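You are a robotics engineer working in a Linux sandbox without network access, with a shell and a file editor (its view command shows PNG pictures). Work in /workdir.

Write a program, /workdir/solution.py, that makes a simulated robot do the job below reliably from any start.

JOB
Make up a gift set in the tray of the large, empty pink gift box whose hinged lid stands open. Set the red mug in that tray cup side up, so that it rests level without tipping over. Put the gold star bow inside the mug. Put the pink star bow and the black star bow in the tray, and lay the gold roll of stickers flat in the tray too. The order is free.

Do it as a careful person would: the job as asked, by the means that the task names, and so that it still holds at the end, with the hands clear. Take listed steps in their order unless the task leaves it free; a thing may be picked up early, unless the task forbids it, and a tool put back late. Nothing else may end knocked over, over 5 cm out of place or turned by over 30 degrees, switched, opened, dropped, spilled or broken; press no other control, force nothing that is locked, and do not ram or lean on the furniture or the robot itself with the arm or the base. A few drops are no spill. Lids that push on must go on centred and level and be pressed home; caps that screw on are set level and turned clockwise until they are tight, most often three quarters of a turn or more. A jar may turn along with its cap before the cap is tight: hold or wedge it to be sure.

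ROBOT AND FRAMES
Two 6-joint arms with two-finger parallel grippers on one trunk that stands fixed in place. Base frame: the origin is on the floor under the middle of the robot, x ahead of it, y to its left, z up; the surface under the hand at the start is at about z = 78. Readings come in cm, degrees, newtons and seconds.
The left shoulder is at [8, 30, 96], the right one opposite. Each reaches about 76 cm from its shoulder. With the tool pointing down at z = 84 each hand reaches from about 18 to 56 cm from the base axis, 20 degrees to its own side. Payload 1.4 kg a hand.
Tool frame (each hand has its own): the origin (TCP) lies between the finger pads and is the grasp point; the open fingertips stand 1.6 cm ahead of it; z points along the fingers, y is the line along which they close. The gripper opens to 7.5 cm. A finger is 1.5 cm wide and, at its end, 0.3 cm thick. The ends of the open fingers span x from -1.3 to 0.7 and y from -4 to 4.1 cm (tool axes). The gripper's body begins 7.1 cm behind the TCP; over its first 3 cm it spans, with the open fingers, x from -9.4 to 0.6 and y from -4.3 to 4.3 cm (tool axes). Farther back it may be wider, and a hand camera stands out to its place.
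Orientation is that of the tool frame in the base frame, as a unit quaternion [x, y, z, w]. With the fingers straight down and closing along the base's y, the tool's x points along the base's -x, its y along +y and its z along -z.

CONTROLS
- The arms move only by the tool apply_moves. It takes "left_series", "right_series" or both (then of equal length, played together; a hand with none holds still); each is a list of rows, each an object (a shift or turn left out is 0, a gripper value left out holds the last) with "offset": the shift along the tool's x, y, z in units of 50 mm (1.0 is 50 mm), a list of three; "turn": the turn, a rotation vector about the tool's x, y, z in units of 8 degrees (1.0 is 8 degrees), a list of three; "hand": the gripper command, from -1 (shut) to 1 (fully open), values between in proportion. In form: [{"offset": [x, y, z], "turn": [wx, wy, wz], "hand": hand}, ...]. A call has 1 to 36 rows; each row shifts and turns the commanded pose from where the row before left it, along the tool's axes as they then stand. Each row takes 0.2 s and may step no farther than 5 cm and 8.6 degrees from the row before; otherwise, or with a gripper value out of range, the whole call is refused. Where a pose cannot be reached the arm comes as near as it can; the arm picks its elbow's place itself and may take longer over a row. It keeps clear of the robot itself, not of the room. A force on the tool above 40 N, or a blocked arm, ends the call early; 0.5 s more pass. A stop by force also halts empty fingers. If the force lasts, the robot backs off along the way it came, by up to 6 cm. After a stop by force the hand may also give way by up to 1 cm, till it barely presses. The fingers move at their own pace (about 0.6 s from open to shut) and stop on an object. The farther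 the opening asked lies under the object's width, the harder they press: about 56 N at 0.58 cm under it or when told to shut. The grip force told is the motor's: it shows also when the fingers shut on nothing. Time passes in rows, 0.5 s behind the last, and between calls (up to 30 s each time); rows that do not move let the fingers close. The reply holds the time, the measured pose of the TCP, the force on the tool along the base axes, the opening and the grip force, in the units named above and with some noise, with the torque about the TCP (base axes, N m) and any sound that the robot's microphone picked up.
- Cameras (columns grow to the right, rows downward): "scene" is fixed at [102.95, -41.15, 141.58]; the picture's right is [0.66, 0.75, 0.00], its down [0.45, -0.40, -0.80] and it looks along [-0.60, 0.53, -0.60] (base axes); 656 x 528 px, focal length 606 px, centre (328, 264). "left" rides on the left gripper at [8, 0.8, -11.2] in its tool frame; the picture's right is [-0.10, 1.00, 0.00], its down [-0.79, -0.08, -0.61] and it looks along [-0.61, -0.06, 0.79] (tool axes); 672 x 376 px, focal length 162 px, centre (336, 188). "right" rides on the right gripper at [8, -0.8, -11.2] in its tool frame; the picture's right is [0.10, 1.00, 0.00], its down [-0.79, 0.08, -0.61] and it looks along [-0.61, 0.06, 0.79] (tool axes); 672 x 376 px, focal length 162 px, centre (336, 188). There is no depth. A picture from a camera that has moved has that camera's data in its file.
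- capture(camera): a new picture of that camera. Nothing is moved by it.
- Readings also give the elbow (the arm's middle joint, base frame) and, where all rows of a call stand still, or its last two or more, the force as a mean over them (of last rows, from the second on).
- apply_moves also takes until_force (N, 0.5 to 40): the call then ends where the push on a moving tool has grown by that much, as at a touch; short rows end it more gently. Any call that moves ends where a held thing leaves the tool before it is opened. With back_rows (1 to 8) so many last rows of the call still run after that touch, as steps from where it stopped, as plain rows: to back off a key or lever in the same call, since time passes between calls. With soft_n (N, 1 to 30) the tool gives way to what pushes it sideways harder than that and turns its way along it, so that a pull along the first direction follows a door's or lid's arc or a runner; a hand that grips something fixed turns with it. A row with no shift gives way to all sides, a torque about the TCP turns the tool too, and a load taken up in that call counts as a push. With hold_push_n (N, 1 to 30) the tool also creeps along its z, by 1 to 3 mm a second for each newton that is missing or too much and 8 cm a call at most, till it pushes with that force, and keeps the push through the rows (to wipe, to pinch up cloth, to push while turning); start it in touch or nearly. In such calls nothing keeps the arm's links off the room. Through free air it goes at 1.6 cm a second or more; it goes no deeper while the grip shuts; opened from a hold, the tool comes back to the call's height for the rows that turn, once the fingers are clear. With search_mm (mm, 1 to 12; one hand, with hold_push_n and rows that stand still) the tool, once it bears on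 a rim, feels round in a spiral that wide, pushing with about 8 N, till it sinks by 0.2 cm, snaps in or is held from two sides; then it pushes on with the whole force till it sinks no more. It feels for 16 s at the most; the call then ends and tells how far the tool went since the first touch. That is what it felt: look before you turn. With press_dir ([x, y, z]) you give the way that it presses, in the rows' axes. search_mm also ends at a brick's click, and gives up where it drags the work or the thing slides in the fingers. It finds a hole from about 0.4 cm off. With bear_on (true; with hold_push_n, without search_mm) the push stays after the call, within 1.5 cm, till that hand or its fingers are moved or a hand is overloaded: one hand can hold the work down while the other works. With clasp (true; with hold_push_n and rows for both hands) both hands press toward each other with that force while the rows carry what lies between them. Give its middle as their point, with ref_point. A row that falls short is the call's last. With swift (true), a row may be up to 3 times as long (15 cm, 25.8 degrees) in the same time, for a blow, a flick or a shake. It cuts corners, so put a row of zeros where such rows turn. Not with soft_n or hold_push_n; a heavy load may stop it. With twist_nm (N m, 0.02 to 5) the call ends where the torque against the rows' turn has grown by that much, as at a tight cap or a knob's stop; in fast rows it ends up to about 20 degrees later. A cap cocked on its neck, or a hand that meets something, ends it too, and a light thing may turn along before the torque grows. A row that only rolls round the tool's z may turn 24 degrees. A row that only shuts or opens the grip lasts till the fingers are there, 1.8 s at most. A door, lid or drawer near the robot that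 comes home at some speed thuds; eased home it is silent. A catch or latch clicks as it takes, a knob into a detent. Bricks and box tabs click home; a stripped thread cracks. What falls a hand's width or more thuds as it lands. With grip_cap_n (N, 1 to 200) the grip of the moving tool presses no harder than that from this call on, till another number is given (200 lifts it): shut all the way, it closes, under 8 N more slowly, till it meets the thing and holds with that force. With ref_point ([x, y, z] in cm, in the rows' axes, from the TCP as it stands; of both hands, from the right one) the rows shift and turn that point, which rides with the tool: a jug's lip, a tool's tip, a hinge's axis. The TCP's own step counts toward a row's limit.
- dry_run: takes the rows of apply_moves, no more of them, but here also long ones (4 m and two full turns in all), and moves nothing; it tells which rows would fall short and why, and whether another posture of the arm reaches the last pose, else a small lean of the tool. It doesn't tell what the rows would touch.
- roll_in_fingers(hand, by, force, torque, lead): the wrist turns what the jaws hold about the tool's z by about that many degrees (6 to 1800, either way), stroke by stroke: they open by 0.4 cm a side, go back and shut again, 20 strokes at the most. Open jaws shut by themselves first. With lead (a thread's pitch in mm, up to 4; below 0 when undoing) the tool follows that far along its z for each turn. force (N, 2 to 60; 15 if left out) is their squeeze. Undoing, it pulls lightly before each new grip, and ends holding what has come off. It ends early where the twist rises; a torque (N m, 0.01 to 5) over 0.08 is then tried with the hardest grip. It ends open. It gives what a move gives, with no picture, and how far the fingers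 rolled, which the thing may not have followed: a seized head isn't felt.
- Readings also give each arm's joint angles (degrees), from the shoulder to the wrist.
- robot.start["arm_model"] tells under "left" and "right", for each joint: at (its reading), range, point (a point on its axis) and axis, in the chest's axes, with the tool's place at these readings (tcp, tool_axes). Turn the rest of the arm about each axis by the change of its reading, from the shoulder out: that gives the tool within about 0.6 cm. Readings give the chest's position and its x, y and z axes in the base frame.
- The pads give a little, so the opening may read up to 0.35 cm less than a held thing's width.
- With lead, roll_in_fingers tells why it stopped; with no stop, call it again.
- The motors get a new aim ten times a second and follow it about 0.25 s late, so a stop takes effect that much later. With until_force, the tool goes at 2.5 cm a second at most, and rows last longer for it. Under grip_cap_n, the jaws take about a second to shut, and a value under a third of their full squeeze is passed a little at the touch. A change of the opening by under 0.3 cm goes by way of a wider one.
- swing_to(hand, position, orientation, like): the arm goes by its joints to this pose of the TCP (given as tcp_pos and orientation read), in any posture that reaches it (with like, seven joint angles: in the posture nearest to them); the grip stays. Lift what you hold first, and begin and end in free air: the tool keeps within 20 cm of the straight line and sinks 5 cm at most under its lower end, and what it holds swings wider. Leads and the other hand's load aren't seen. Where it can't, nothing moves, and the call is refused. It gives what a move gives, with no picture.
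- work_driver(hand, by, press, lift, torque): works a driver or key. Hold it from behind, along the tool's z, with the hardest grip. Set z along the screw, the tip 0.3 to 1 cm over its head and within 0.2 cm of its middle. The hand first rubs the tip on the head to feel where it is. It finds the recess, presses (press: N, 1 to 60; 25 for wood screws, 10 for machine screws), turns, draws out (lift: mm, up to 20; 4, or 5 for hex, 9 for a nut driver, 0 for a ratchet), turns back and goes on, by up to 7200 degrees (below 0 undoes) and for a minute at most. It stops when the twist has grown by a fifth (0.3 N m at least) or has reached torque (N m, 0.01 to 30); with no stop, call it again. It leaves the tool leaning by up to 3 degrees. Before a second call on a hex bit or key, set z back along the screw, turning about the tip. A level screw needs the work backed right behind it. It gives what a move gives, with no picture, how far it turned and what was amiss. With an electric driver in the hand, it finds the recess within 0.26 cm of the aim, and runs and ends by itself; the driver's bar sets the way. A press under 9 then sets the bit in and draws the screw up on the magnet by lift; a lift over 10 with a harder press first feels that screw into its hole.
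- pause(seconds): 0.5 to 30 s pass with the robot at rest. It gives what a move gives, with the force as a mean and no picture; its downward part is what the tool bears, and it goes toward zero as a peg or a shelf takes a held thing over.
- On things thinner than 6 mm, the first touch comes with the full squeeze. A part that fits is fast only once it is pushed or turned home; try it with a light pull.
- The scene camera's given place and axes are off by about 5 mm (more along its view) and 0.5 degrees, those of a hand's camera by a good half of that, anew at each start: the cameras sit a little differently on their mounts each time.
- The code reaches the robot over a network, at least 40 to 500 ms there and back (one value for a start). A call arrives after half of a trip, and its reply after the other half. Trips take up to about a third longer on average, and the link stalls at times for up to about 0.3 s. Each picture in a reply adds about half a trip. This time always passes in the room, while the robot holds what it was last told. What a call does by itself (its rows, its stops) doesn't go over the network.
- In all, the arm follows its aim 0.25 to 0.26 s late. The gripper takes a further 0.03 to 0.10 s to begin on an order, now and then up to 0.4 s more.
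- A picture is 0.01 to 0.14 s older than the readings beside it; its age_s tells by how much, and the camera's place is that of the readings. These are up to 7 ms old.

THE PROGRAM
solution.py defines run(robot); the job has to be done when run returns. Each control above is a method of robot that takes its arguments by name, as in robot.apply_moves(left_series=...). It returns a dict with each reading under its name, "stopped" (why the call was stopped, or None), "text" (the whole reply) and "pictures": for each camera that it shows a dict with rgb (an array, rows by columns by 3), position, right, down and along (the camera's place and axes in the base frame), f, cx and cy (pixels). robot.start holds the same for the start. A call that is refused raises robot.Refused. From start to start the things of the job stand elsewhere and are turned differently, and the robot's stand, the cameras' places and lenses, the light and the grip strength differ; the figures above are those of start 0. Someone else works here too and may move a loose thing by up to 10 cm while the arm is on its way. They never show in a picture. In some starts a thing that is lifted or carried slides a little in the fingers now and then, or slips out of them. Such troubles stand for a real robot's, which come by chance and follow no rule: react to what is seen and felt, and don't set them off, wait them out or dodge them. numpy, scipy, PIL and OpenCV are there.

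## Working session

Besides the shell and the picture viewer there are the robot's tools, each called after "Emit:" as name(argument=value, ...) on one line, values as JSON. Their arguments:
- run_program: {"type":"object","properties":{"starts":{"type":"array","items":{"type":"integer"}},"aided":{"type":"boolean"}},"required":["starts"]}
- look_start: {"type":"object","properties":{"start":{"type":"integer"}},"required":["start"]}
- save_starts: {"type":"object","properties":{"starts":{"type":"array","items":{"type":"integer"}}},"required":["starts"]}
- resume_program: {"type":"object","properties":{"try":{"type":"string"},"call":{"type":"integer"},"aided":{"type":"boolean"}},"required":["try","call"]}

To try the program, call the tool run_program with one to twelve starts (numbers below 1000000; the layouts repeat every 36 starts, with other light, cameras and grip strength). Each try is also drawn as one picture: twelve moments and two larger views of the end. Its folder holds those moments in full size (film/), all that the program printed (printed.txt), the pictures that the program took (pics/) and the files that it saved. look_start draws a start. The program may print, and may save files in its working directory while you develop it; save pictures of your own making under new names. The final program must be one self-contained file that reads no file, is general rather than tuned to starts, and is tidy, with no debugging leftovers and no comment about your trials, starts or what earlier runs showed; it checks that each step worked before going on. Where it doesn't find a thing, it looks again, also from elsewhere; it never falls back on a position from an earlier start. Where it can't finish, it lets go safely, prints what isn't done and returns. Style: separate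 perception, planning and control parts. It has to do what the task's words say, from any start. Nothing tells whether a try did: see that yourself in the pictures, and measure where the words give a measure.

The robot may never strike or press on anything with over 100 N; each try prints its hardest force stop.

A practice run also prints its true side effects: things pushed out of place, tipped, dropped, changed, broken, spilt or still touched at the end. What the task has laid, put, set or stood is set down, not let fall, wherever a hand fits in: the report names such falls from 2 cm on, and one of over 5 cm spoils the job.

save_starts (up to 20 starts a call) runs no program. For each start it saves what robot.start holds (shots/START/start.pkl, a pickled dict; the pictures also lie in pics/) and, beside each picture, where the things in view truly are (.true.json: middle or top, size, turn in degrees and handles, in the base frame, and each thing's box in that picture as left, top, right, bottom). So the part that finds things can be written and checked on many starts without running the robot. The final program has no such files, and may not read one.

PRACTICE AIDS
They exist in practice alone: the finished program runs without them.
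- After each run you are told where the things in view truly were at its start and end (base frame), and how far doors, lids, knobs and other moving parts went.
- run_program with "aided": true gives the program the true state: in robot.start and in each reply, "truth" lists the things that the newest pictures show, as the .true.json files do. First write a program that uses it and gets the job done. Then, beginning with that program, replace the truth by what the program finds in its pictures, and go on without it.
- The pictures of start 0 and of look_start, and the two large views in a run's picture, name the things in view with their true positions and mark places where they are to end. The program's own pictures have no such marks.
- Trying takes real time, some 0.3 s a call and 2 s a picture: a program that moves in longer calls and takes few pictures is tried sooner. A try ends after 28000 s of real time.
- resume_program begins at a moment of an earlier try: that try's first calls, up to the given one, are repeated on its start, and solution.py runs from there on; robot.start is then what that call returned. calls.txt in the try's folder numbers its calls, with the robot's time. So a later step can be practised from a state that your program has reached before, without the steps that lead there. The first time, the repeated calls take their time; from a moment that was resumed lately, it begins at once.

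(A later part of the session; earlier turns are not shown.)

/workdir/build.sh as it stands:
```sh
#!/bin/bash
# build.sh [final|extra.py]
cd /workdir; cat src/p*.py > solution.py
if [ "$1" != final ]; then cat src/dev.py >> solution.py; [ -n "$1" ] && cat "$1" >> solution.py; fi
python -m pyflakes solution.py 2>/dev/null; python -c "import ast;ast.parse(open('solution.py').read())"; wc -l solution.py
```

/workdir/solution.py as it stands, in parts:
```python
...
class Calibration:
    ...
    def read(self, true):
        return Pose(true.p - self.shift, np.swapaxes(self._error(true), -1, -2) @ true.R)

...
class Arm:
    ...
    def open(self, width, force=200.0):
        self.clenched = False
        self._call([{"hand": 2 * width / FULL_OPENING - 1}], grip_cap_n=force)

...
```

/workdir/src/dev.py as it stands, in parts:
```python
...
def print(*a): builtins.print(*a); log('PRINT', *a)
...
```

```bash
cd /workdir && cat src/p3_planning.py
```

```text
# ======================================================================================
# Planning
# ======================================================================================

@dataclass(frozen=True)
class Handling:
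    """How the fingers take a thing."""
    tip_height: float   # of the fingertips over the thing's foot
    approach: float     # opening on the way down
    widths: tuple       # openings that tell that it is held
    release: float      # opening to let go
    force: float
    slant: float        # how far off level it may be set down


HANDLING = {
    MUG: Handling(7.0, 3.2, (0.15, 1.8), 2.4, 200.0, 0.0),
    ROLL: Handling(0.9, FULL_OPENING, (5.7, 6.8), FULL_OPENING, 30.0, 15.0),
    **{bow: Handling(0.4, FULL_OPENING, (4.2, 5.5), 6.0, 25.0, 30.0) for bow in BOWS},
}
FINGERTIPS = np.array([[-0.9, 0.0, 1.6], [0.6, 0.0, 1.6]])
TILTS = np.array([-15.0, 0, 10, 20, 25, 30, 35, 40, 45, 50, 55, 60, 65, 70, 75])
YAWS = np.array([-90.0, -60, -40, -20, 0, 20, 40, 60, 90])
TRAVEL_Z = 91.5
TRAIL = 2.5   # by which the hand may hang under its aim while it rises or draws back
MUG_SLANT = 9.0   # from which the mug rights itself, if it has swung in the fingers and cannot be set down level
STOP_COST = 1.5
ROOMY = 8.0
# Heights over the tray's floor at which a small thing may be let go where the hand cannot get lower, and their costs.
DROPS, DROP_COSTS = (0.0, 1.0, 1.65, 3.0), (0.0, 0.9, 2.2, 16.0)


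@dataclass
class Grip:
    """A thing in the fingers."""
    name: str
    side: str
    pose: Pose   # of the thing, in the tool frame
    rim: int     # which side of the mug is pinched

    def spheres(self):
        kind = KINDS[self.name]
        rings = [at_height((kind.radius - 0.9) * RIM[::9], z) for z in np.arange(0.9, kind.height, 3.8)]
        return np.column_stack([self.pose.outward(np.vstack(rings)), np.full(8 * len(rings), 0.9)])


@dataclass
class Move:
    """One hand takes one thing to a place in the tray, on the table or over the mug."""
    name: str
    side: str
    axes: np.ndarray   # of the tool as it takes the thing
    rim: int
    goal: str
    wish: Pose         # of the thing as it is set down
    cost: float


# ---- Room and reach ------------------------------------------------------------------

def room(world, points, ignore=()):
    """The distance from points to the nearest thing, wall or part of the robot's stand, up to ROOMY."""
    posts = POSTS + [(pose.p, KINDS[name].radius, pose.p[2] + KINDS[name].height)
                     for name, pose in world.things.items() if name not in ignore]
    if MUG in world.things and "handle" not in ignore:
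        bearings = world.handle_bearings()
        bearings = bearings[np.unique(np.linspace(0, len(bearings) - 1, 8).astype(int))]
        on_handle = world.things[MUG].outward(handle_points(bearings)[:, :4].reshape(-1, 3))
        posts += [(point, 0.6, point[2] + 0.6) for point in on_handle]
    flat = points.reshape(-1, 3)
    x, y, z = np.ascontiguousarray(flat.T, np.float32)
    distance = np.full(len(flat), ROOMY)

    def near(low, high):
        low, high = np.float32(low - ROOMY), np.float32(high + ROOMY)
        return np.flatnonzero((z < high[2]) & (x > low[0]) & (x < high[0]) & (y > low[1]) & (y < high[1]))

    for frame, half in world.slabs():
        extent = np.abs(frame.R) @ half
        index = near(frame.p - extent, frame.p + extent)
        distance[index] = np.minimum(distance[index], slab_distance(flat[index], frame, half))
    for foot, radius, top in posts:
        index = near(foot - radius, at_height(foot + radius, top))
        distance[index] = np.minimum(distance[index], post_distance(flat[index], foot, radius, top))
    return distance.reshape(points.shape[:-1])


def clearance(world, poses, spheres, ignore=()):
    """The least gap round spheres that ride on the tool. The table counts for those behind the fingers."""
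    centres = poses.outward(spheres[:, :3])
    gap = room(world, centres, ignore)
    gap = np.where(spheres[:, 2] < -5.0, np.minimum(gap, centres[..., 2] - TABLE_Z - 0.3), gap)
    return (gap - spheres[:, 3]).min(-1)


def gap_cost(gap):
    return np.where(gap < 0.1, np.inf, 3.0 * ramp(gap, 2.2, 0.4) ** 2 + 20.0 * ramp(gap, 0.5, 0.1))


def reach_cost(calibration, poses):
    joints, spare = inverse_kinematics(calibration.side, calibration.read(poses))
    margin = np.minimum(joints - JOINT_LOW, JOINT_HIGH - joints).min(-1)
    cost = 1.5 * ramp(spare, 3.2, 0.6) ** 2 + 5.0 * ramp(spare, 0.8, LEAST_SPARE) + ramp(margin, 10.0, 0.0) ** 2
    return np.where((spare < LEAST_SPARE) | (margin < 0.0), np.inf, cost)


# ---- Poses at a thing ----------------------------------------------------------------

def rim_sides(name):
    return np.array([1, -1] if name == MUG else [0])


def rim_depths():
    """For each of TILTS, how deep the fingers can straddle the mug's wall before the inner one meets the rim."""
    z = np.linspace(FINGER[0, 0], -4.0, 57)
    edges = np.vstack([np.column_stack([np.interp(-z, -FINGER[:, 0], FINGER[:, k]), 0 * z, z]) for k in (1, 2)])
    ahead, _, height = np.moveaxis(tool_axes(0.0, TILTS) @ (edges - GRIP_POINT).T, 1, 0)
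    return np.where(np.abs(ahead) > 2.6, height - height.min(1, keepdims=True), np.inf).min(1)


RIM_DEPTHS = rim_depths()


def tip_height(name, axes):
    """Of the fingertips over the foot of a thing that they hold."""
    if name != MUG:
        return HANDLING[name].tip_height
    tilt = np.degrees(np.arctan2(-axes[..., 2, 0], -axes[..., 2, 2]))
    return np.maximum(HANDLING[MUG].tip_height, KINDS[MUG].height - np.interp(tilt, TILTS, RIM_DEPTHS))


def grasp_pose(name, foot, axes, rim):
    """The tool with these axes about a thing that stands on `foot`; the mug is pinched at its rim."""
    beside = (KINDS[MUG].radius - MUG_WALL / 2) * np.asarray(rim)[..., None] * axes[..., 1]
    height = foot[..., 2] + tip_height(name, axes) - (axes[..., 2, :] @ FINGERTIPS.T).min(-1)
    return Pose(at_height(foot + beside - axes @ GRIP_POINT, height), axes)


def first_grip(name, side, tool, pose, rim):
    """The grip on a thing that stands at `pose`, once the pads have squared it between them."""
    held = Pose(tool.p, tool_axes(*tool_angles(tool.R)[:2])).inverse() @ pose
    held.p[1] = -rim * (KINDS[MUG].radius - MUG_WALL / 2)
    return Grip(name, side, held, rim)


def setting_pose(world, grip, foot, axes):
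    """The tool with these axes where the held thing's foot is at `foot`, or as low as the ground allows."""
    kind = KINDS[grip.name]
    lowest = (np.vstack([grip.pose.outward(kind.radius * RIM), FINGERTIPS]) @ axes[2]).min()
    height = max(foot[2] - axes[2] @ grip.pose.p, world.on_ground(foot)[2] - lowest)
    return Pose(at_height(foot - axes @ grip.pose.outward(UP * min(kind.height / 2, 1.5)), height), axes)


def levelled(axes, grip):
    """The nearest axes of the tool at which the held thing is upright."""
    up = axes @ grip.pose.R[:, 2]
    return from_vector(unit(np.cross(up, UP)) * np.degrees(np.arccos(np.clip(up[2], -1, 1)))) @ axes


def hover(name, pose):
    """Straight over a grasp, with the fingertips just clear of the thing's top."""
    return pose.shifted(UP * (KINDS[name].height - tip_height(name, pose.R) + 1.3))


def above(world, calibration, name, poses, feet):
    """Where the tool comes down from: high enough to look, and to lift a thing over the tray's wall.

    Near the end of the arm's reach, that is a little closer to the shoulder for small things.
    """
    rise = np.where(world.in_tray(feet) & (feet[..., 2] < TABLE_Z + 2), BOX_HEIGHT + 1.8, 3.0)
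    tops = Pose(at_height(poses.p, np.maximum(poses.p[..., 2] + rise, TRAVEL_Z)), poses.R)
    if name == MUG:
        return tops
    joints, spare = inverse_kinematics(calibration.side, calibration.read(tops))
    pull = np.clip(3.0 - spare, 0.0, 0.3 * (tops.p[..., 2] - poses.p[..., 2]))
    return tops.shifted(-pull[..., None] * heading(joints[..., 0]))


def rate_poses(world, calibration, name, feet, opening, ignore):
    """The cost of having the tool at a thing on each of `feet`, indexed [foot, yaw, tilt, rim side].

    The tool's yaw is counted from the arm's own bearing to the thing.
    """
    side, rims = calibration.side, rim_sides(name)
    cost = np.full((len(feet), len(YAWS), len(TILTS), len(rims)), np.inf)
    farthest = 52.0 + 26.0 * np.sin(np.radians(TILTS)) * np.cos(np.radians(YAWS[:, None])) + 3.0 * (name == MUG)
    index = np.nonzero((apart(feet, SWING_AXIS[side])[:, None, None, None] < farthest[..., None]) & (cost > 0))
    feet, yaw, tilt = feet[index[0]], YAWS[index[1]], TILTS[index[2]]
    poses = grasp_pose(name, feet, tool_axes(bearing(feet - SWING_AXIS[side]) + yaw, tilt), rims[index[3]])
    total = ((tilt - 20) / 40) ** 2 + 0.6 * (yaw / 60) ** 2
    if name == MUG:
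        total += np.where(world.in_tray(feet), 4.0, 1.5) * (np.maximum(2.2 - RIM_DEPTHS[index[2]], 0.0) / 1.1) ** 3
    tops = above(world, calibration, name, poses, feet)
    total += np.maximum(reach_cost(calibration, poses), reach_cost(calibration, tops))
    alive = np.isfinite(total)
    total[alive] += gap_cost(clearance(world, poses[alive], gripper_spheres(opening), ignore))
    alive = np.isfinite(total) & ~world.in_tray(feet) & (feet[:, 2] < TABLE_Z + 2)
    if name != MUG and alive.any():
        swept = grid((-1.0, 0.5), np.linspace(-1, 1, 17) * (FULL_OPENING / 2 + 0.4), (1.4,))
        swept = swept[np.abs(swept[:, 1]) > KINDS[name].radius]
        total[alive] += 2.0 * world.clutter_at(poses[alive].outward(swept)).mean(-1)
    cost[index] = total
    return cost


def grasp_cost(world, calibration, name, pose):
    gap = clearance(world, pose, gripper_spheres(HANDLING[name].approach), (name,))
    return reach_cost(calibration, pose) + gap_cost(gap)


def option_axes(side, foot, yaw, tilt):
    """The tool's axes for indices of `rate_poses`."""
    return tool_axes(bearing(foot - SWING_AXIS[side]) + YAWS[yaw], TILTS[tilt])


def slanted(name, held):
    """The costs of holding a thing at each tilt, if it need not stay quite level."""
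    slant = np.abs(TILTS - TILTS[:, None]) / (HANDLING[name].slant + 1.0)
    return (held[:, :, None] + np.where(slant > 1, np.inf, slant ** 2)[..., None]).min(1)


def only(shape, *index):
    """Costs that allow just one choice."""
    costs = np.full(shape, np.inf)
    costs[index] = 0.0
    return costs


class Places:
    """The ways in which one hand can take a thing from each of several spots, or set it down there.

    Costs of its standing are indexed [spot, turn] and costs of its being held [turn, tilt, rim side];
    the turn of a held thing counts from the tool's yaw. Only the mug, with its handle, has more than one turn.
    """

    def __init__(self, world, calibration, name, spots, goal=None):
        self.name, self.side, self.spots = name, calibration.side, spots
        self.turns = np.arange(len(RIM) if name == MUG else 1)
        self.yaws = self.turn_of(bearing(spots - SWING_AXIS[self.side])[:, None] + YAWS)
        self.standing = np.zeros((len(spots), len(self.turns)))
        self.holding = np.zeros((len(self.turns), 1, len(rim_sides(name))))
        if goal is None:
            self.cost = rate_poses(world, calibration, name, spots, HANDLING[name].approach, (name,))
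            axes = tool_axes(bearing(spots[0] - SWING_AXIS[self.side]) + YAWS[:, None], TILTS)
            for missed in world.missed_axes(name):
                self.cost += 5.0 * ramp((axes * missed).sum((-2, -1)), 2.5, 3.0)[..., None]
            return
        ignore = (name, MUG, "handle") if MUG in (name, goal) else (name,)
        self.cost = rate_poses(world, calibration, name, spots, HANDLING[name].release, ignore)
        if goal != MUG:
            gap = room(world, spots + UP, ignore) - KINDS[name].radius
            drop = np.interp(spots[:, 2] - world.on_ground(spots)[:, 2], DROPS, DROP_COSTS)
            self.standing += (gap_cost(gap - 0.2) + drop)[:, None]
        if name == MUG:
            handles = bearing(RIM)[:, None] + world.handle_bearings()
            gaps = room(world, spots[:, None, None] + handle_points(bearing(RIM))[:, [2, 3, 5]], ignore).min(-1)
            self.standing += gap_cost(gaps[:, self.turn_of(handles)].min(-1) - 1.0)
            from_pinch = np.abs(wrap(handles[..., None] - 90.0 * rim_sides(name))).min(1)
            self.holding += np.where(from_pinch < 50.0, np.inf, 0.0)[:, None] if goal == TABLE else 0.0

    def turn_of(self, degrees):
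        return np.rint(np.asarray(degrees) * len(RIM) / 360.0).astype(int) % len(self.turns)

    def to_hand(self, standing):
        """The least costs of being held, given those of standing here."""
        turns = (self.turns + self.yaws[..., None]) % len(self.turns)
        ways = np.take_along_axis((standing + self.standing)[:, None], turns, 2)
        return (ways[..., None, None] + self.cost[:, :, None]).min((0, 1))

    def from_hand(self, held):
        """The least costs of standing here, given those of being held."""
        ways = held[(self.turns - self.yaws[..., None]) % len(self.turns)]
        return (ways + self.cost[:, :, None]).min((1, 3, 4)) + self.standing

    def hand_spheres(self, spot):
        """The room that the hand takes at these spots, in its best pose there."""
        yaw, tilt, rim = np.unravel_index(self.cost[spot].reshape(len(spot), -1).argmin(1), self.cost.shape[1:])
        feet, spheres = self.spots[spot], gripper_spheres(HANDLING[self.name].release)
        poses = grasp_pose(self.name, feet, option_axes(self.side, feet, yaw, tilt), rim_sides(self.name)[rim])
        return np.dstack([poses.outward(spheres[:, :3]), np.tile(spheres[:, 3], (len(spot), 1))])


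# ---- Choosing moves ------------------------------------------------------------------

def goal_spots(world, name, goal):
    """Places for a thing's foot: over the mug's mouth, on the tray's floor or on bare table."""
    radius = KINDS[name].radius
    if goal == MUG:
        return world.things[MUG].outward(UP * (KINDS[MUG].height + 0.5))[None]
    if goal == TRAY:
        limits = BOX_HALF - BOX_WALL - radius - 0.9
        spots = grid(*(np.linspace(-limit, limit, int(limit / 0.7) + 1) for limit in limits))
        spots = world.box.outward(at_height(spots, TRAY_FLOOR))
        far = from_shoulders(spots) > 57.0
        return np.vstack([spots] + [spots[far] + drop * UP for drop in DROPS[1:] if name != MUG])
    spots = at_height(grid(np.arange(24.0, 66.0, 3.0), np.arange(-51.0, 52.0, 3.0)), TABLE_Z)
    size = 2 * int((radius + 2.0) / CELL) + 1
    near = cv2.dilate(world.clutter, cv2.getStructuringElement(cv2.MORPH_ELLIPSE, (size, size)))
    free = (world.clutter_at(spots, near) < 0.3) & world.surely_table(spots) & ~world.in_tray(spots)
    return spots[free & (room(world, spots + UP, (name,)) > radius + 2.0)]


class Routes:
    """The best ways of bringing a thing to each spot where it may end.

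    A way is one move, or more with stops on the table, where the hand or the grip changes.
    """

    def __init__(self, world, calibrations, name, stop_cost):
        self.name, self.thing = name, world.things[name]
        self.goal = MUG if name == GOLD_BOW else TRAY
        spots, stops = goal_spots(world, name, self.goal), goal_spots(world, name, TABLE)
        self.picks = [Places(world, calibration, name, self.thing.p[None]) for calibration in calibrations]
        self.ends = [Places(world, calibration, name, spots, self.goal) for calibration in calibrations]
        start = only(self.picks[0].standing.shape, 0, self.picks[0].turn_of(bearing(self.thing.R[:, 0])))
        held = [slanted(name, pick.to_hand(start)) for pick in self.picks]
        totals = [self._arrive(self.ends, held).min(-1)]
        if len(stops) and totals[0].min() > 0.5 + stop_cost:
            self.halts = [Places(world, calibration, name, stops, TABLE) for calibration in calibrations]
            self.first_stop = self._arrive(self.halts, held).min(0)
            for _ in range(2):
                standing = self._arrive(self.halts, held).min(0) + stop_cost
                held = [slanted(name, halt.to_hand(standing) + halt.holding) for halt in self.halts]
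                totals.append(self._arrive(self.ends, held).min(-1))
        totals = np.vstack(totals)
        order = np.argsort(totals.min(0))[:300]
        self.index = order[np.isfinite(totals.min(0)[order])]
        self.spots, self.costs = spots[self.index], totals.min(0)[self.index]
        self.stops, self.hands = np.divmod(totals.argmin(0)[self.index], len(calibrations))

    @staticmethod
    def _arrive(places, held):
        return np.array([place.from_hand(costs) for place, costs in zip(places, held)])

    def hand_spheres(self):
        return np.array([end.hand_spheres(self.index) for end in self.ends])[self.hands, np.arange(len(self.index))]

    def first_move(self, choice):
        """The move that begins the way to one of the spots."""
        name, goal, places = self.name, self.goal, self.ends
        ahead = only(places[0].standing.shape, self.index[choice])
        for _ in range(self.stops[choice]):
            held = [slanted(name, place.to_hand(ahead)) + halt.holding for place, halt in zip(places, self.halts)]
            goal, places, ahead = TABLE, self.halts, self._arrive(self.halts, held).min(0)
        if goal == TABLE:
            ahead = only(ahead.shape, *np.unravel_index((self.first_stop + ahead).argmin(), ahead.shape))
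        spot, facing = np.unravel_index(ahead.argmin(), ahead.shape)
        now = self.picks[0].turn_of(bearing(self.thing.R[:, 0]))
        costs = np.array([pick.cost[0] + slanted(name, place.to_hand(ahead))[(now - pick.yaws[0]) % len(pick.turns)]
                          for pick, place in zip(self.picks, places)])
        hand, yaw, tilt, rim = np.unravel_index(costs.argmin(), costs.shape)
        side = self.picks[hand].side
        return Move(name, side, option_axes(side, self.thing.p, yaw, tilt), rim_sides(name)[rim], goal,
                    Pose(places[hand].spots[spot], turn(2, bearing(RIM[facing]))), self.costs[choice])


def share_tray(routes):
    """Gives each thing, in the order of their coming, a spot of its own; returns the move for the first."""
    chosen, totals = np.zeros((1, 0), int), np.zeros(1)
    for count, route in enumerate(routes):
        hands = route.hand_spheres()
        cost = totals[:, None] + route.costs + 0.05 * route.costs ** 2
        for k, other in enumerate(routes[:count]):
            kind, taken = KINDS[other.name], np.unique(chosen[:, k])
            crowding = np.zeros((len(other.spots), len(route.spots)))
            for index, foot in zip(taken, other.spots[taken]):
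                between = apart(foot, route.spots) - KINDS[route.name].radius - kind.radius - 0.5
                beside = post_distance(hands[..., :3], foot, kind.radius, TABLE_Z + TRAY_FLOOR + kind.height)
                crowding[index] = gap_cost(np.minimum(between, (beside - hands[..., 3]).min(1) - 0.3))
            cost += np.minimum(crowding, 60.0)[chosen[:, k]]
        best = np.argsort(cost, axis=None)[:20000]
        earlier, spot = np.unravel_index(best, cost.shape)
        chosen, totals = np.column_stack([chosen[earlier], spot]), cost.ravel()[best]
    return routes[0].first_move(chosen[0, 0])


def hemmed_in(world, calibrations, name):
    """Whether a thing would be much easier to take with the others gone."""
    foot, opening = world.things[name].p[None], HANDLING[name].approach
    now, alone = (min(rate_poses(world, calibration, name, foot, opening, ignore).min() for calibration in calibrations)
                  for ignore in ((name,), (*KINDS, "handle") if name != MUG else tuple(KINDS)))
    return now > alone + 2.0


def plan_move(world, calibrations):
    """The next move, with the things taken in their order as far as they can be moved well; or None."""
    names, routes = [name for name in world.undone() if name in world.things], []
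    for name in sorted(names, key=lambda name: hemmed_in(world, calibrations, name)):
        if name == GOLD_BOW and (routes or MUG not in world.things):
            continue
        route = Routes(world, calibrations, name, STOP_COST * 3 ** world.stops_made[name])
        if len(route.spots) and name == GOLD_BOW:
            return route.first_move(0)
        if len(route.spots):
            routes.append(route)
    return share_tray(routes) if routes else None


def plan_landing(world, calibration, grip, tool, goal, wish):
    """The foot's place and the tool's pose for setting down what is held, near the pose `wish`; or None."""
    name, spots = grip.name, goal_spots(world, grip.name, goal)
    if goal != MUG and wish is not None:
        spots = np.vstack([wish.p, spots])
    if not len(spots):
        return None
    places = Places(world, calibration, name, spots, goal)
    level = levelled(tool.R, grip)
    level_yaw, level_tilt, _ = tool_angles(level)
    yaws = bearing(spots - SWING_AXIS[places.side])[:, None] + YAWS
    facing = bearing(level @ grip.pose.R[:, 0]) - level_yaw + yaws
    cost = np.take_along_axis(places.standing, places.turn_of(facing), 1)
    if wish is None:
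        cost += 0.1 * apart(spots, tool.p)[:, None]
    else:
        cost += 2.0 * length(spots - wish.p)[:, None]
        if name == MUG and goal == TABLE:
            cost += (wrap(facing - bearing(wish.R[:, 0])) / 15.0) ** 2
    if name == MUG:
        tilts = np.clip(level_tilt, TILTS - 2.5, TILTS + 2.5)
        slants = np.where(np.abs(tilts - level_tilt) > MUG_SLANT, np.inf, np.abs(tilts - level_tilt))
    else:
        tilts = TILTS
        slants = slanted(name, only((1, len(TILTS), 1), 0, np.abs(TILTS - level_tilt).argmin()))[0, :, 0]
    cost = cost[..., None] + slants + places.cost[..., list(rim_sides(name)).index(grip.rim)]
    spot, yaw, tilt = np.unravel_index(cost.argmin(), cost.shape)
    if not np.isfinite(cost[spot, yaw, tilt]):
        return None
    return spots[spot], setting_pose(world, grip, spots[spot], tool_axes(yaws[spot, yaw], tilts[tilt]))


# ---- Ways through the air ------------------------------------------------------------

def within_reach(side, poses):
    """The poses, drawn toward the shoulder as far as is needed to reach them."""
    for _ in range(3):
        joints, spare = inverse_kinematics(side, poses)
        poses = poses.shifted(heading(joints[..., 0]) * np.minimum(spare - LEAST_SPARE - 0.01, 0.0)[..., None])
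    return poses


def plan_travel(world, calibration, start, goal, spheres):
    """A way from one raised pose to another that swings round the shoulder and rises as it must; or None.

    It keeps its distance also where the hand hangs under it, and all the more the farther it is from its ends.
    """
    side, axis = calibration.side, SWING_AXIS[calibration.side]
    ends = []
    for pose in (start, goal):
        swing, (yaw, tilt, bank) = bearing(pose.p - axis), tool_angles(pose.R)
        ends.append([swing, apart(pose.p, axis), pose.p[2], wrap(yaw - swing), tilt, bank])
    progress = np.linspace(0.0, 1.0, 61)
    best, best_cost = None, np.inf
    for height, ease, pull in grid((0.0, 95.0, 98.0, 101.0), (0.1, 0.35), (0.0, 6.0, -6.0)):
        middle = np.minimum(ramp(progress, 0.0, ease), ramp(progress, 1.0, 1.0 - ease))
        along = ramp(progress, 0.1, 0.9) if height and ease < 0.2 else progress
        swing, radius, z, yaw, tilt, bank = (ends[0] + along[:, None] * np.subtract(ends[1], ends[0])).T
        z = z + middle * np.maximum(height - z, 0.0)
        radius = radius - pull * np.sin(np.pi * along)
        path = Pose(at_height(axis + radius[:, None] * heading(swing), z), tool_axes(swing + yaw, tilt, bank))
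        read = within_reach(side, calibration.read(path))
        path = Pose(read.p + calibration.shift, path.R)
        gap, low = (clearance(world, path.shifted(-drop * UP), spheres, (world.held,)) for drop in (0.0, TRAIL))
        if gap.min() < min(0.5, gap[0] - 0.1, gap[-1] - 0.1):
            continue
        gap = np.minimum(gap, low)
        wanted = np.minimum(gap[0] + 0.3 * apart(path.p, start.p), gap[-1] + 0.3 * apart(path.p, goal.p))
        cost = (10.0 * (np.minimum(wanted, 2.0) - gap).max() + 10.0 * (ramp(gap, 3.0, 0.0) ** 2).mean()
                + np.minimum(reach_cost(calibration, path[4:-4]), 20.0).mean()
                + 0.02 * length(np.diff(path.p, axis=0)).sum())
        if cost < best_cost:
            best, best_cost = path, cost
    return best


def plan_journey(world, calibration, start, goal, spheres):
    """One free way to a raised pose, or two by way of a pose high in front of the shoulder; or none."""
    path = plan_travel(world, calibration, start, goal, spheres)
    if path is not None:
        return [path]
    via = raised_pose(calibration.side, 0.0, 36.0, 0.0, tool_angles(start.R)[1]).shifted(4.0 * UP)
    paths = [plan_travel(world, calibration, *ends, spheres) for ends in ((start, via), (via, goal))]
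    return [] if any(path is None for path in paths) else paths


def outward(side, swing):
    """A swing counted away from the robot's middle, as a bearing."""
    return swing if side == "left" else -swing


def raised_pose(side, swing, radius, yaw, tilt):
    """The hand well over all things, at a bearing and a distance from its shoulder."""
    return Pose(at_height(SWING_AXIS[side] + radius * heading(swing), 97.0), tool_axes(swing + yaw, tilt))


def plan_viewpoint(world, calibration, point, most_slant):
    """The cost and the pose of having the hand's camera look down on a point."""
    swing = bearing(point - SWING_AXIS[calibration.side])
    ahead, z, yaw, tilt = grid(np.arange(-24.0, 1.0, 2.0), np.arange(92.0, 117.0, 4.0), YAWS, TILTS).T
    axes = tool_axes(swing + yaw, tilt)
    places = point + ahead[:, None] * heading(swing) - axes @ calibration.mount.p
    poses = Pose(at_height(places, z), axes)
    eyes = poses @ calibration.mount
    sight = point - eyes.p
    local = unit(np.einsum("nij,ni->nj", eyes.R, sight))
    slant = np.degrees(np.arctan2(length(sight[:, :2]), -sight[:, 2]))
    cost = (slant / 12) ** 2 + ((sight[:, 2] + 22.0) / 10) ** 2
    cost[(local[:, 1] > -0.2) | (local[:, 2] < 0.74) | (slant > most_slant)] = np.inf
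    cost += reach_cost(calibration, poses) + 0.5 * (yaw / 60) ** 2
    alive = np.isfinite(cost)
    if alive.any():
        cost[alive] += gap_cost(clearance(world, poses[alive], gripper_spheres(FULL_OPENING)) - 2.0)
    return cost.min(), poses[cost.argmin()]
```

```bash
cd /workdir && cat src/p4_control.py src/p5_job.py
```

```text
# ======================================================================================
# Control
# ======================================================================================

ROW_SHIFT, ROW_TURN, ROWS_PER_CALL = 5.0, 8.0, 36   # the units and the limit of apply_moves
FREE_PACE, LADEN_PACE, FINE_PACE = 4.0, 2.5, 1.2    # cm a row
TURN_PACE, BEND_PACE = 6.5, 5.0                     # degrees a row, of the tool and of the elbow
LEAST_LEVER = 7.0                                   # damps corrections that the joints have little lever for
MUG_SAG = 0.00062                                   # radians that a joint gives for each cm of the mug's lever


class Setback(Exception):
    """A step did not go as planned."""


class Arm:
    """Moves one hand to true poses, as far as its calibration knows them."""

    def __init__(self, robot, side):
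        self.robot, self.side = robot, side
        self._take(robot.start)
        self.aim = self.command = self.read   # the command is the aim, raised against the sag of a load
        self.adrift = False                   # whether the robot's own commanded pose may differ from ours
        self.clenched = self.bears_mug = False
        self.told_mount = self.read.inverse() @ camera_pose(robot.start["pictures"][side])
        self.calibration = Calibration(side, self.told_mount)
        self.mount_fitted = False
        self.bearing_looks = 0

    @property
    def pose(self):
        return self.calibration.true(self.read)

    def holds(self, name):
        low, high = HANDLING[name].widths
        return self.clenched and low < self.opening < high

    def view(self, picture=None):
        """What the hand's camera sees, with the gripper masked."""
        view = View(picture or self.robot.capture(camera=self.side)["pictures"][self.side])
        self.read = view.eye @ self.told_mount.inverse()
        if not self.mount_fitted and self.opening > FULL_OPENING - 0.2:
            mount = fit_mount(view, self.read, self.opening)
            if mount is not None:
                self.calibration.mount, self.mount_fitted = mount, True
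        view.eye = self.pose @ self.calibration.mount
        view.block_gripper(self.pose, self.opening, 2 if self.mount_fitted else 6)
        return view

    def follow(self, path, pace):
        """Runs along a dense path through free air."""
        if self.adrift:
            self._anchor()
        path = self.calibration.read(path)
        corners = [self.aim]
        for k in range(len(path.p)):
            if k == len(path.p) - 1 or self._steps(corners[-1], path[k + 1], pace) > 1:
                corners.append(path[k])
        self._run(corners[1:], pace)
        self._anchor()

    def go(self, target, pace=LADEN_PACE, slack=0.0):
        """Goes straight to a pose, unless it is within `slack` of it as seen from above."""
        if apart(target.p, self.pose.p) >= slack:
            self._run([self.calibration.read(target)], pace)

    def settle(self, target, tolerance=0.15):
        """Takes out what friction and sag leave between the hand and a pose close by."""
        for _ in range(4):
            error = target.p - self.pose.p
            if length(error * (1.0, 1.0, 0.3)) < tolerance:
                return
            self._nudge(error * (1.0, 1.0, 0.7))

    def lower(self, target):
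        """Goes down to a pose in short steps, stopping where it meets something; tells the height left."""
        friction = 0.7 + 0.02 * apart(target.p, SWING_AXIS[self.side]) + 0.5 * self.bears_mug
        for _ in range(20):
            error = target.p - self.pose.p
            if error[2] > -0.12 or self.read.p[2] - self.aim.p[2] > friction:
                break
            self._nudge(at_height(0.7 * error * (np.abs(error) > 0.08), 0.0), min(-error[2], 1.0))
        return self.pose.p[2] - target.p[2]

    def rest_mug(self):
        """Stops bearing the mug's weight, so that the ground takes it."""
        self.bears_mug = False
        self._run([Pose(at_height(self.aim.p, self.read.p[2] - 0.6), self.aim.R)], FINE_PACE / 2)

    def open(self, width, force=200.0):
        self.clenched = False
        self._call([{"hand": 2 * width / FULL_OPENING - 1}], grip_cap_n=force)

    def shut(self, force):
        self.clenched = True
        self._call([{"hand": -1.0}], grip_cap_n=force)
        for _ in range(3):
            before = self.opening
            self._call([{}])
            if abs(self.opening - before) < 0.08:
                return

    def _nudge(self, shift, drop=0.0):
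        """Shifts the aim by the three big joints alone, which does not stir up the wrist's friction, and lowers it."""
        joints = inverse_kinematics(self.side, self.aim)[0]
        axes = np.array([UP, *[heading(joints[0] + 90.0)] * 2])
        sweeps = np.cross(axes, self.aim.p - [SWING_AXIS[self.side], *arm_points(self.side, joints)[:2]])
        turns = np.linalg.solve(sweeps @ sweeps.T + LEAST_LEVER ** 2 * np.eye(3), sweeps @ shift)
        tipping = from_vector(np.degrees(turns @ axes))
        self._run([Pose(self.aim.p + turns @ sweeps - drop * UP, tipping @ self.aim.R)], FINE_PACE)

    def _steps(self, first, last, pace):
        bend = inverse_kinematics(self.side, last)[0][2] - inverse_kinematics(self.side, first)[0][2]
        return max(length(last.p - first.p) / pace, length(to_vector(first.R.T @ last.R)) / TURN_PACE,
                   abs(bend) / BEND_PACE)

    def _command_for(self, aim):
        """The pose to ask for: raised against the mug's weight, and within reach."""
        if self.bears_mug:
            levers = aim.p - arm_points(self.side, inverse_kinematics(self.side, aim)[0])[:3]
            lifts = MUG_SAG * np.cross(levers, UP)
            aim = Pose(aim.p + np.cross(lifts, levers).sum(0), from_vector(np.degrees(lifts.sum(0))) @ aim.R)
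        return within_reach(self.side, aim)

    def _anchor(self):
        """Makes the robot's commanded pose and ours the same again."""
        orientation = Rotation.from_matrix(self.command.R).as_quat().tolist()
        try:
            self._take(self.robot.swing_to(hand=self.side, position=self.command.p.tolist(),
                                           orientation=orientation, like=self.joints))
            self.adrift = False
        except self.robot.Refused:
            self.adrift = True

    def _run(self, aims, pace):
        rows, last = [], self.command
        for corner in map(self._command_for, aims):
            count = max(int(np.ceil(self._steps(last, corner, pace) - 0.05)), 1)
            shift, spin = (corner.p - last.p) / count, to_vector(last.R.T @ corner.R) / count
            for _ in range(count):
                rows.append({"offset": (shift @ last.R / ROW_SHIFT).tolist(), "turn": (spin / ROW_TURN).tolist()})
                last = Pose(last.p + shift, last.R @ from_vector(spin))
        self.aim, self.command = aims[-1], last
        for first in range(0, len(rows), ROWS_PER_CALL):
            if not self._call(rows[first:first + ROWS_PER_CALL]):
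                break

    def _call(self, rows, **options):
        """Sends rows; tells whether all were within reach."""
        try:
            reply = self.robot.apply_moves(**{f"{self.side}_series": rows}, **options)
            self._take(reply)
            trouble, short = reply["stopped"], any("out of reach" in key for key in reply)
        except self.robot.Refused as refusal:
            trouble, short = str(refusal), True
        if trouble or short:
            self.bears_mug &= self.holds(MUG)
            self.aim, self.command, self.adrift = self.read, self._command_for(self.read), True
        if trouble:
            raise Setback(f"the {self.side} arm was stopped: {trouble}")
        return not short

    def _take(self, reply):
        side = self.side
        self.read = Pose(np.array(reply[f"{side}_tcp_pos"], float),
                         Rotation.from_quat(reply[f"{side}_orientation"]).as_matrix())
        self.joints = list(reply[f"{side}_joint angles"])
        self.opening = reply[f"{side}_grip_width"]


# ======================================================================================
# The job
# ======================================================================================

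MOST_STEPS = 36
MOST_SEARCHES = 4
MOST_MISSES = 3
DEEP_PINCH = 0.53   # the opening from which the pads lie well along the curve of the mug's wall
PARKING_SWINGS = (45.0, 80.0)
BEARING_LOOKS = ((0.0, 0.0), (-20.0, 35.0), (20.0, -35.0))   # swing from the box's bearing, yaw
LOOKOUTS = [(swing, radius) for radius in (30.0, 46.0) for swing in (-15.0, -55.0, 25.0)]


class Job:
    def __init__(self, robot):
        self.robot = robot
        self.world = World()
        self.arms = {side: Arm(robot, side) for side in SIDES}
        self.grip = None
        self.searches = 0

    def run(self):
        pictures = self.robot.start["pictures"]
        self.look_from_afar(pictures["scene"])
        for side, arm in self.arms.items():
            self.look(arm, pictures[side])
        for _ in range(MOST_STEPS):
            try:
                if not self.step():
                    break
            except Setback as setback:
                print("Setback:", setback)
                self.recover()
        for arm in self.arms.values():
            self.attempt(self.park, arm)
        undone = self.world.undone()
        print("Not done: " + ", ".join(undone) if undone else "The gift set is made up.")

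    def step(self):
        """Does the next thing that is due; tells whether there is any use in going on."""
        world = self.world
        if not world.undone():
            self.inspect()
            return bool(world.undone())
        if world.missing() and self.searches == 0:
            self.search()
        move = None
        if world.box is not None:
            for arm in self.arms.values():
                self.find_bearings(arm)
            move = plan_move(world, [arm.calibration for arm in self.arms.values()])
        if move is None:
            world.drop_look_alikes()
            self.search()
            return self.searches <= MOST_SEARCHES
        arm = self.arms[move.side]
        self.make_way(arm)
        self.pick(arm, move)
        self.set_down(arm, move.goal, move.wish)
        self.look_from_afar()
        if move.goal == MUG:
            self.look_into_mug()
        return True

    @staticmethod
    def attempt(action, *arguments):
        """Tells whether an action that the job can do without went through."""
        try:
            action(*arguments)
        except Setback as setback:
            print("Setback:", setback)
            return False
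        return True

    # ---- Looking ---------------------------------------------------------------------

    def look_from_afar(self, picture=None):
        view = View(picture or self.robot.capture(camera="scene")["pictures"]["scene"])
        for side, arm in self.arms.items():
            view.block_arm(side, arm.pose, arm.opening)
        self.world.locate_box(view)
        if self.world.box is not None:
            self.world.observe(view, from_hand=False)

    def look(self, arm, picture=None):
        """Looks with a hand's camera; tells whether the box was seen where it is known to be.

        A hand that could not be calibrated on the box is only trusted about what lies right before it.
        """
        world, view = self.world, arm.view(picture)
        if self.grip is not None:
            self.grip.pose = held_pose(view, self.grip.name, arm.pose, self.grip.pose, world.handle_bearings())
        if world.box is None:
            world.locate_box(view)
        sure = world.box is not None and calibrate(view, world.box, arm.calibration, arm.read)
        if arm.calibration.known:
            world.observe(view, from_hand=True)
        elif world.box is not None and arm.bearing_looks == len(BEARING_LOOKS):
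            view.height_doubt, view.reach = 1.5, 21.0
            world.observe(view, from_hand=True)
        return sure

    def find_bearings(self, arm):
        """Shows the box and the open fingers to the hand's camera until both have been fitted."""
        toward = np.clip(bearing(self.world.box.p - SWING_AXIS[arm.side]), -35.0, 35.0)
        for swing, yaw in BEARING_LOOKS[arm.bearing_looks:]:
            if arm.calibration.known and arm.mount_fitted:
                return
            arm.bearing_looks += 1
            self.visit(arm, raised_pose(arm.side, toward + swing, 42.0, yaw, 35.0))

    def visit(self, arm, pose):
        """Looks from a pose, if the hand can get there."""
        self.make_way(arm)
        if pose is not None and self.attempt(self.travel, arm, pose):
            self.look(arm)

    def clear_view(self, swing):
        for arm in self.arms.values():
            self.attempt(self.park, arm, swing)
        self.look_from_afar()

    def search(self):
        """Looks for what is missing: from afar with the arms drawn aside, then all over with the hands."""
        self.searches += 1
        for swing in PARKING_SWINGS:
            self.clear_view(swing)
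            if not self.world.missing():
                return
        if GOLD_BOW in self.world.missing():
            self.look_into_mug()
        for side, arm in self.arms.items():
            for swing, radius in LOOKOUTS:
                if self.world.missing():
                    self.visit(arm, raised_pose(side, outward(side, swing), radius, 0.0, radius - 30.0))

    def look_at(self, point, most_slant):
        """Looks down on a point with the hand that gets the better view of it."""
        views = [plan_viewpoint(self.world, arm.calibration, point, most_slant) for arm in self.arms.values()]
        best = int(np.argmin([cost for cost, _ in views]))
        if np.isfinite(views[best][0]):
            self.visit(self.arms[SIDES[best]], views[best][1])

    def look_into_mug(self):
        if MUG in self.world.things and not self.world.bow_seen_in_mug:
            self.look_at(self.world.things[MUG].p + 2.0 * UP, 25.0)

    def inspect(self):
        """Checks that all is where it belongs, with the hands clear."""
        world = self.world
        self.look_into_mug()
        self.clear_view(PARKING_SWINGS[0])
        for name in list(world.unseen):
            if name in world.unseen and name in world.things:
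                self.look_at(world.things[name].p, 50.0)

    # ---- Moving ----------------------------------------------------------------------

    def travel(self, arm, goal):
        spheres = gripper_spheres(arm.opening)
        if self.grip is not None:
            spheres = np.vstack([spheres, self.grip.spheres()])
        paths = plan_journey(self.world, arm.calibration, arm.calibration.true(arm.aim), goal, spheres)
        if not paths:
            raise Setback(f"no free way for the {arm.side} hand")
        for path in paths:
            arm.follow(path, FREE_PACE if self.grip is None else LADEN_PACE)

    def park(self, arm, swing=PARKING_SWINGS[0]):
        goal = raised_pose(arm.side, outward(arm.side, swing), 36.0, 0.0, 20.0)
        if length(goal.p - arm.pose.p) > 5.0:
            self.travel(arm, goal)

    def make_way(self, arm):
        for other in self.arms.values():
            if other is not arm:
                self.park(other)

    def pick(self, arm, move):
        world, name = self.world, move.name
        planned = world.things[name].p
        most_cost = 4.0 + grasp_cost(world, arm.calibration, name, grasp_pose(name, planned, move.axes, move.rim))

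        def grasp():
            if name not in world.things or apart(world.things[name].p, planned) > SLACK:
                raise Setback(f"the {name} is not where it was")
            pose = grasp_pose(name, world.things[name].p, move.axes, move.rim)
            if not grasp_cost(world, arm.calibration, name, pose) < most_cost:
                raise Setback(f"the {name} needs another grasp")
            return pose

        world.expect_miss(name, move.axes)
        arm.open(HANDLING[name].approach)
        self.travel(arm, above(world, arm.calibration, name, grasp(), planned))
        self.look(arm)
        top = above(world, arm.calibration, name, grasp(), planned)
        arm.go(top, slack=1.0)
        arm.go(hover(name, grasp()))
        for _ in range(3):
            self.look(arm)
            off = apart(grasp().p, arm.pose.p)
            arm.settle(hover(name, grasp()))
            if off < 0.7:
                break
        self.close_on(arm, name, grasp())
        self.grip, arm.bears_mug = first_grip(name, arm.side, arm.pose, world.take(name), move.rim), name == MUG
        pinch = arm.opening
        for pose, pace in ((hover(name, Pose(arm.pose.p, move.axes)), FINE_PACE), (top.shifted(TRAIL * UP), LADEN_PACE)):
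            arm.go(pose, pace)
            self.check_grip(arm)
            if arm.opening < min(DEEP_PINCH, pinch - 0.15):
                self.look(arm)
                raise Setback(f"the {name} has slid in the fingers")

    @staticmethod
    def close_on(arm, name, pose):
        """Lowers the fingers and shuts them. A pinch that only gets the edge of the mug's rim is made again, deeper."""
        for deeper in (0.0, 0.4, 0.8):
            if deeper:
                arm.open(HANDLING[name].approach)
            if arm.lower(pose.shifted(-deeper * UP)) > 0.8 + deeper:
                raise Setback(f"the fingers met something over the {name}")
            arm.shut(HANDLING[name].force)
            if name != MUG or arm.opening > DEEP_PINCH:
                break
        if not arm.holds(name):
            raise Setback(f"the fingers did not get the {name}")

    def check_grip(self, arm):
        if not arm.holds(self.grip.name):
            raise Setback(f"the {self.grip.name} slipped out")

    def set_down(self, arm, goal, wish):
        world, grip, name = self.world, self.grip, self.grip.name

        def landing():
            self.check_grip(arm)
            if goal == MUG and MUG not in world.things:
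                raise Setback(f"the {MUG} is not where it was")
            found = plan_landing(world, arm.calibration, grip, arm.pose, goal, wish)
            if found is None:
                raise Setback(f"no place for the {name}")
            return found

        def approach(spot, pose):
            self.travel(arm, above(world, arm.calibration, name, pose, spot))
            if not self.look(arm) and goal == TRAY:
                self.look_from_afar()
                self.look(arm)

        if name == MUG:
            self.look(arm)
        spot, first = landing()
        approach(spot, first)
        wish = wish or Pose(spot, first.R @ grip.pose.R)
        spot, pose = landing()
        if apart(pose.p, first.p) > 2.0 or length(to_vector(pose.R.T @ first.R)) > 12.0:
            approach(spot, pose)
        top = above(world, arm.calibration, name, pose, spot)
        arm.go(top, slack=0.7)
        if goal == MUG:
            arm.go(pose.shifted(2.0 * UP))
            self.look(arm)
            spot = landing()[0]
        pose = setting_pose(world, grip, spot, pose.R)
        arm.go(pose.shifted(2.0 * UP))
        arm.settle(pose.shifted(2.0 * UP), 0.15 if goal == MUG else 0.25)
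        self.check_grip(arm)
        if arm.lower(pose) > (1.2 if goal == TRAY else 1.5):
            raise Setback(f"the {name} met something on its way down")
        self.let_go(arm, goal)
        arm.go(top.shifted(TRAIL * UP))
        self.look(arm)

    def let_go(self, arm, goal):
        if arm.bears_mug:
            arm.rest_mug()
        name, placed = self.grip.name, arm.pose @ self.grip.pose
        arm.open(HANDLING[name].release)
        self.grip = None
        self.world.put(name, placed, goal)
        if goal == MUG:
            self.narrow_fingers(arm, name)
        arm.go(hover(name, arm.pose), FINE_PACE)

    @staticmethod
    def narrow_fingers(arm, name):
        """Keeps the fingers from jamming in the mug's mouth, unless what they let go is still between them."""
        arm.open(KINDS[name].radius, HANDLING[name].force)
        if arm.opening > HANDLING[name].widths[0]:
            arm.open(HANDLING[name].release)

    def recover(self):
        """Gets both hands empty and clear of things, and sees how things stand."""
        for arm in self.arms.values():
            if self.grip is not None and self.grip.side == arm.side:
                self.attempt(self.unload, arm)
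            elif arm.clenched:
                self.attempt(arm.open, min(arm.opening + 2.0, FULL_OPENING))
            self.attempt(self.rise, arm)
        self.world.drop_phantoms(MOST_MISSES)
        self.look_from_afar()

    def rise(self, arm):
        if arm.pose.p[2] < TRAVEL_Z:
            arm.go(Pose(at_height(arm.pose.p, TRAVEL_Z + TRAIL), arm.pose.R))

    def unload(self, arm):
        """Sets what is held down where it is, if it has not left its place or cannot be brought to bare table."""
        world, grip = self.world, self.grip
        if arm.holds(grip.name) and apart((arm.pose @ grip.pose).p, world.taken_from[-1]) > 3.0:
            self.attempt(self.rise, arm)
            self.attempt(self.set_down, arm, TABLE, None)
        if self.grip is not None and arm.holds(grip.name):
            foot = world.on_ground((arm.pose @ grip.pose).p)
            pose = setting_pose(world, grip, foot, levelled(arm.pose.R, grip))
            self.attempt(arm.go, pose.shifted(2.0 * UP), FINE_PACE)
            self.attempt(arm.lower, pose)
            self.let_go(arm, TABLE)
        elif self.grip is not None:
            world.lose(grip.name, arm.pose.p)
            self.grip, arm.bears_mug, self.searches = None, False, 0


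def run(robot):
    Job(robot).run()
```

```bash
cd /workdir && cp -r src src_bak9 && ./build.sh final && awk 'length>120 {print FILENAME": "FNR": "length}' solution.py && cat > unused.py <<'EOF'
import ast,re,collections
src=open('solution.py').read()
t=ast.parse(src)
loads=collections.Counter()
for n in ast.walk(t):
    if isinstance(n,ast.Name) and isinstance(n.ctx,ast.Load): loads[n.id]+=1
    if isinstance(n,ast.Attribute) and isinstance(n.ctx,ast.Load): loads[n.attr]+=1
for n in t.body:
    if isinstance(n,(ast.Import,ast.ImportFrom)):
        for a in n.names:
            if not loads[a.asname or a.name]: print('import',a.name)
    if isinstance(n,ast.Assign):
        for x in ast.walk(n):
            if isinstance(x,ast.Name) and isinstance(x.ctx,ast.Store) and not loads[x.id]: print('const',x.id)
for n in ast.walk(t):
    if isinstance(n,(ast.FunctionDef,ast.ClassDef)) and not loads[n.name] and not n.name.startswith('__'): print('def',n.name)
    if isinstance(n,ast.Attribute) and isinstance(n.ctx,ast.Store) and not loads[n.attr]: print('attr',n.attr)
    if isinstance(n,ast.AnnAssign) and not loads[n.target.id]: print('field',n.target.id)
    if isinstance(n,ast.FunctionDef):
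        l={x.id for x in ast.walk(n) if isinstance(x,ast.Name) and isinstance(x.ctx,ast.Load)}
        s={x.id for x in ast.walk(n) if isinstance(x,ast.Name) and isinstance(x.ctx,ast.Store)}|{a.arg for a in n.args.args}
        u=s-l-{'_','self'}
        if u: print('local',n.name,u)
EOF
python3 unused.py; cat src/dev.py
```

```text
2139 solution.py
solution.py: 2021: 121
import replace
field spread
attr spread


# ---------------- development logging (not part of the final program) ----------------
import builtins, pickle, time, traceback
np.set_printoptions(suppress=True, linewidth=220, precision=2)
_log = None
_truth = {}
def log(*a): builtins.print(*a, file=_log, flush=True)
def print(*a): builtins.print(*a); log('PRINT', *a)
class _Robot:
    def __init__(s, r): s.r = r; s.start = r.start; s.Refused = r.Refused; s.n = 0; s.t = 0; s.truth = r.start.get('truth'); s.last = r.start
    def apply_moves(s, **k):
        s.n += 1; r = s.r.apply_moves(**k); s.t = r.get('t'); s.last = r; return r
    def pause(s, **k):
        s.n += 1; r = s.r.pause(**k); s.t = r.get('t'); s.last = r; return r
    def swing_to(s, **k):
        try: r = s.r.swing_to(**k)
        except s.Refused as e: s.n += 1; log(f'  [{s.n}] ANCHOR refused {e}'); raise
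        s.n += 1; key = k['hand'] + '_tcp_pos'; d = np.subtract(r[key], s.last[key])
        if length(d) > 0.6 or r['stopped']: log(f'  [{s.n}] ANCHOR moved {d}', r['stopped'])
        s.t = r.get('t'); s.last = r; return r
    def capture(s, **k):
        s.n += 1; r = s.r.capture(**k); s.truth = r.get('truth'); return r
    def __getattr__(s, k): return getattr(s.r, k)
def _wrap(cls, name, before=None, after=None):
    f = getattr(cls, name)
    def g(self, *a, **k):
        x = before(self, *a, **k) if before else None
        try: r = f(self, *a, **k)
        except Setback:
            if after and name == '_call': after(self, None, x, *a, **k)
            raise
        if after: after(self, r, x, *a, **k)
        return r
    setattr(cls, name, g)
def _called(arm, r, x, rows, **k):
    R = arm.robot.last; side = arm.side
    extra = [key for key in R if 'reach' in key or 'sound' in key or 'heard' in key]
    log(f"  [{arm.robot.n}] t{arm.robot.t} {side[0]} rows {len(rows)} at {arm.pose.p} {tool_angles(arm.pose.R).round()} lag {arm.read.p - x.p} {(inverse_kinematics(side, arm.read)[0] - inverse_kinematics(side, x)[0]).round(1)} F {np.round(R[side + '_ft_force'])} w {arm.opening} g {R[side + '_grasp_force']}", R['stopped'] or '', *[(e, R[e]) for e in extra])
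def _ended(kind):
    def f(arm, r, n, target, *a, **k): log(f'  {kind} {arm.robot.n - n} err {target.p - arm.pose.p} rot {length(to_vector(target.R.T @ arm.pose.R)):.1f}')
    return f
_wrap(Arm, 'settle', lambda arm, *a, **k: arm.robot.n, _ended('settled'))
_wrap(Arm, 'lower', lambda arm, *a, **k: arm.robot.n, _ended('lowered'))
_wrap(Arm, '_call', lambda arm, *a, **k: arm.aim, _called)
def _state(job): return pickle.dumps(dict(box=None if job.world.box is None else vars(job.world.box), things={k: vars(v) for k, v in job.world.things.items()},
    handle=job.world.handle, held=job.world.held, bow_let_go=job.world.bow_let_go, bow_seen=job.world.bow_seen_in_mug, clutter=(job.world.clutter*255).astype(np.uint8), grip=job.grip and vars(job.grip.pose),
    arms={s: dict(read=vars(a.read), opening=a.opening, told=vars(a.told_mount), mount=vars(a.calibration.mount), fitted=a.mount_fitted, twist=a.calibration.twist, shift=a.calibration.shift, known=a.calibration.known) for s, a in job.arms.items()}))
_states = []
def _looked(job, r, x, arm=None, *a, **k):
    side = arm.side if isinstance(arm, Arm) else 'scene'
    T = job.robot.truth
    _states.append((job.robot.n, side, x, _state(job), T)); pickle.dump(_states, open('states.pkl', 'wb'))
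    W = job.world; o = f"LOOK [{job.robot.n}] {side} {r}"
    if side != 'scene': o += f" twist {arm.calibration.twist.round(1)} shift {arm.calibration.shift}"
    if job.grip: o += f" grip {job.grip.pose.p} up {(arm.pose.R @ job.grip.pose.R[:, 2]) if side != 'scene' else ''}"
    o += ' | ' + ' '.join(f"{n[:6]}{p.p[:2].round(1)}" for n, p in W.things.items()) + f" h{len(W.handle_bearings())}"
    log(o)
    if T and W.box is not None:
        b = [t for t in T if t['name'] == 'large magnetic gift box']
        if b: _truth['box'] = Pose(at_height(np.array(b[0]['centre']), 78.0), turn(2, b[0]['yaw'] + 90))
        X = W.box @ _truth['box'].inverse() if 'box' in _truth else Pose(np.zeros(3), np.eye(3))
        o = '     truth'
        for t in T:
            if t['name'] in ('mug', 'star bow', 'seal sticker roll'):
                c = np.array(t['centre'], float)
                if t['name'] == 'mug': c -= 1.9 * heading(t['yaw'])
                c = X.outward(c); o += f" {t['name'][:4]}{c.round(1)}" + (f"tilt{t.get('tilt')}" if t.get('tilt') else '')
                if side != 'scene' and length(c - arm.pose.p) < 9: o += f"<tool {arm.pose.inward(c).round(1)}>"
        log(o)
_wrap(Job, 'look', lambda job, *a, **k: _state(job), _looked)
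_wrap(Job, 'look_from_afar', lambda job, *a, **k: _state(job), _looked)
_wrap(Job, 'pick', lambda job, arm, m: log(f"PICK {m.name} {m.side} {tool_angles(m.axes).round()} rim {m.rim} -> {m.goal} {m.wish.p} cost {m.cost:.1f}"))
_wrap(Job, 'set_down', lambda job, arm, goal, wish: log(f"SET {goal} {wish and wish.p}"))
_gim = gold_in_mug
def gold_in_mug(view, mug):
    g = _gim(view, mug)
    if g is not None: log('GOLD', g)
    return g
for _n in ('search', 'inspect', 'recover', 'look_into_mug'): _wrap(Job, _n, lambda job, _n=_n: log(_n.upper(), job.world.missing(), job.world.unseen))
_run = run
def run(robot):
    global _log
    _log = open('log.txt', 'w'); t0 = time.process_time()
    try: _run(_Robot(robot))
    except Exception:
        log(traceback.format_exc()); builtins.print(traceback.format_exc()[-600:])
    log('cpu', time.process_time() - t0)
```

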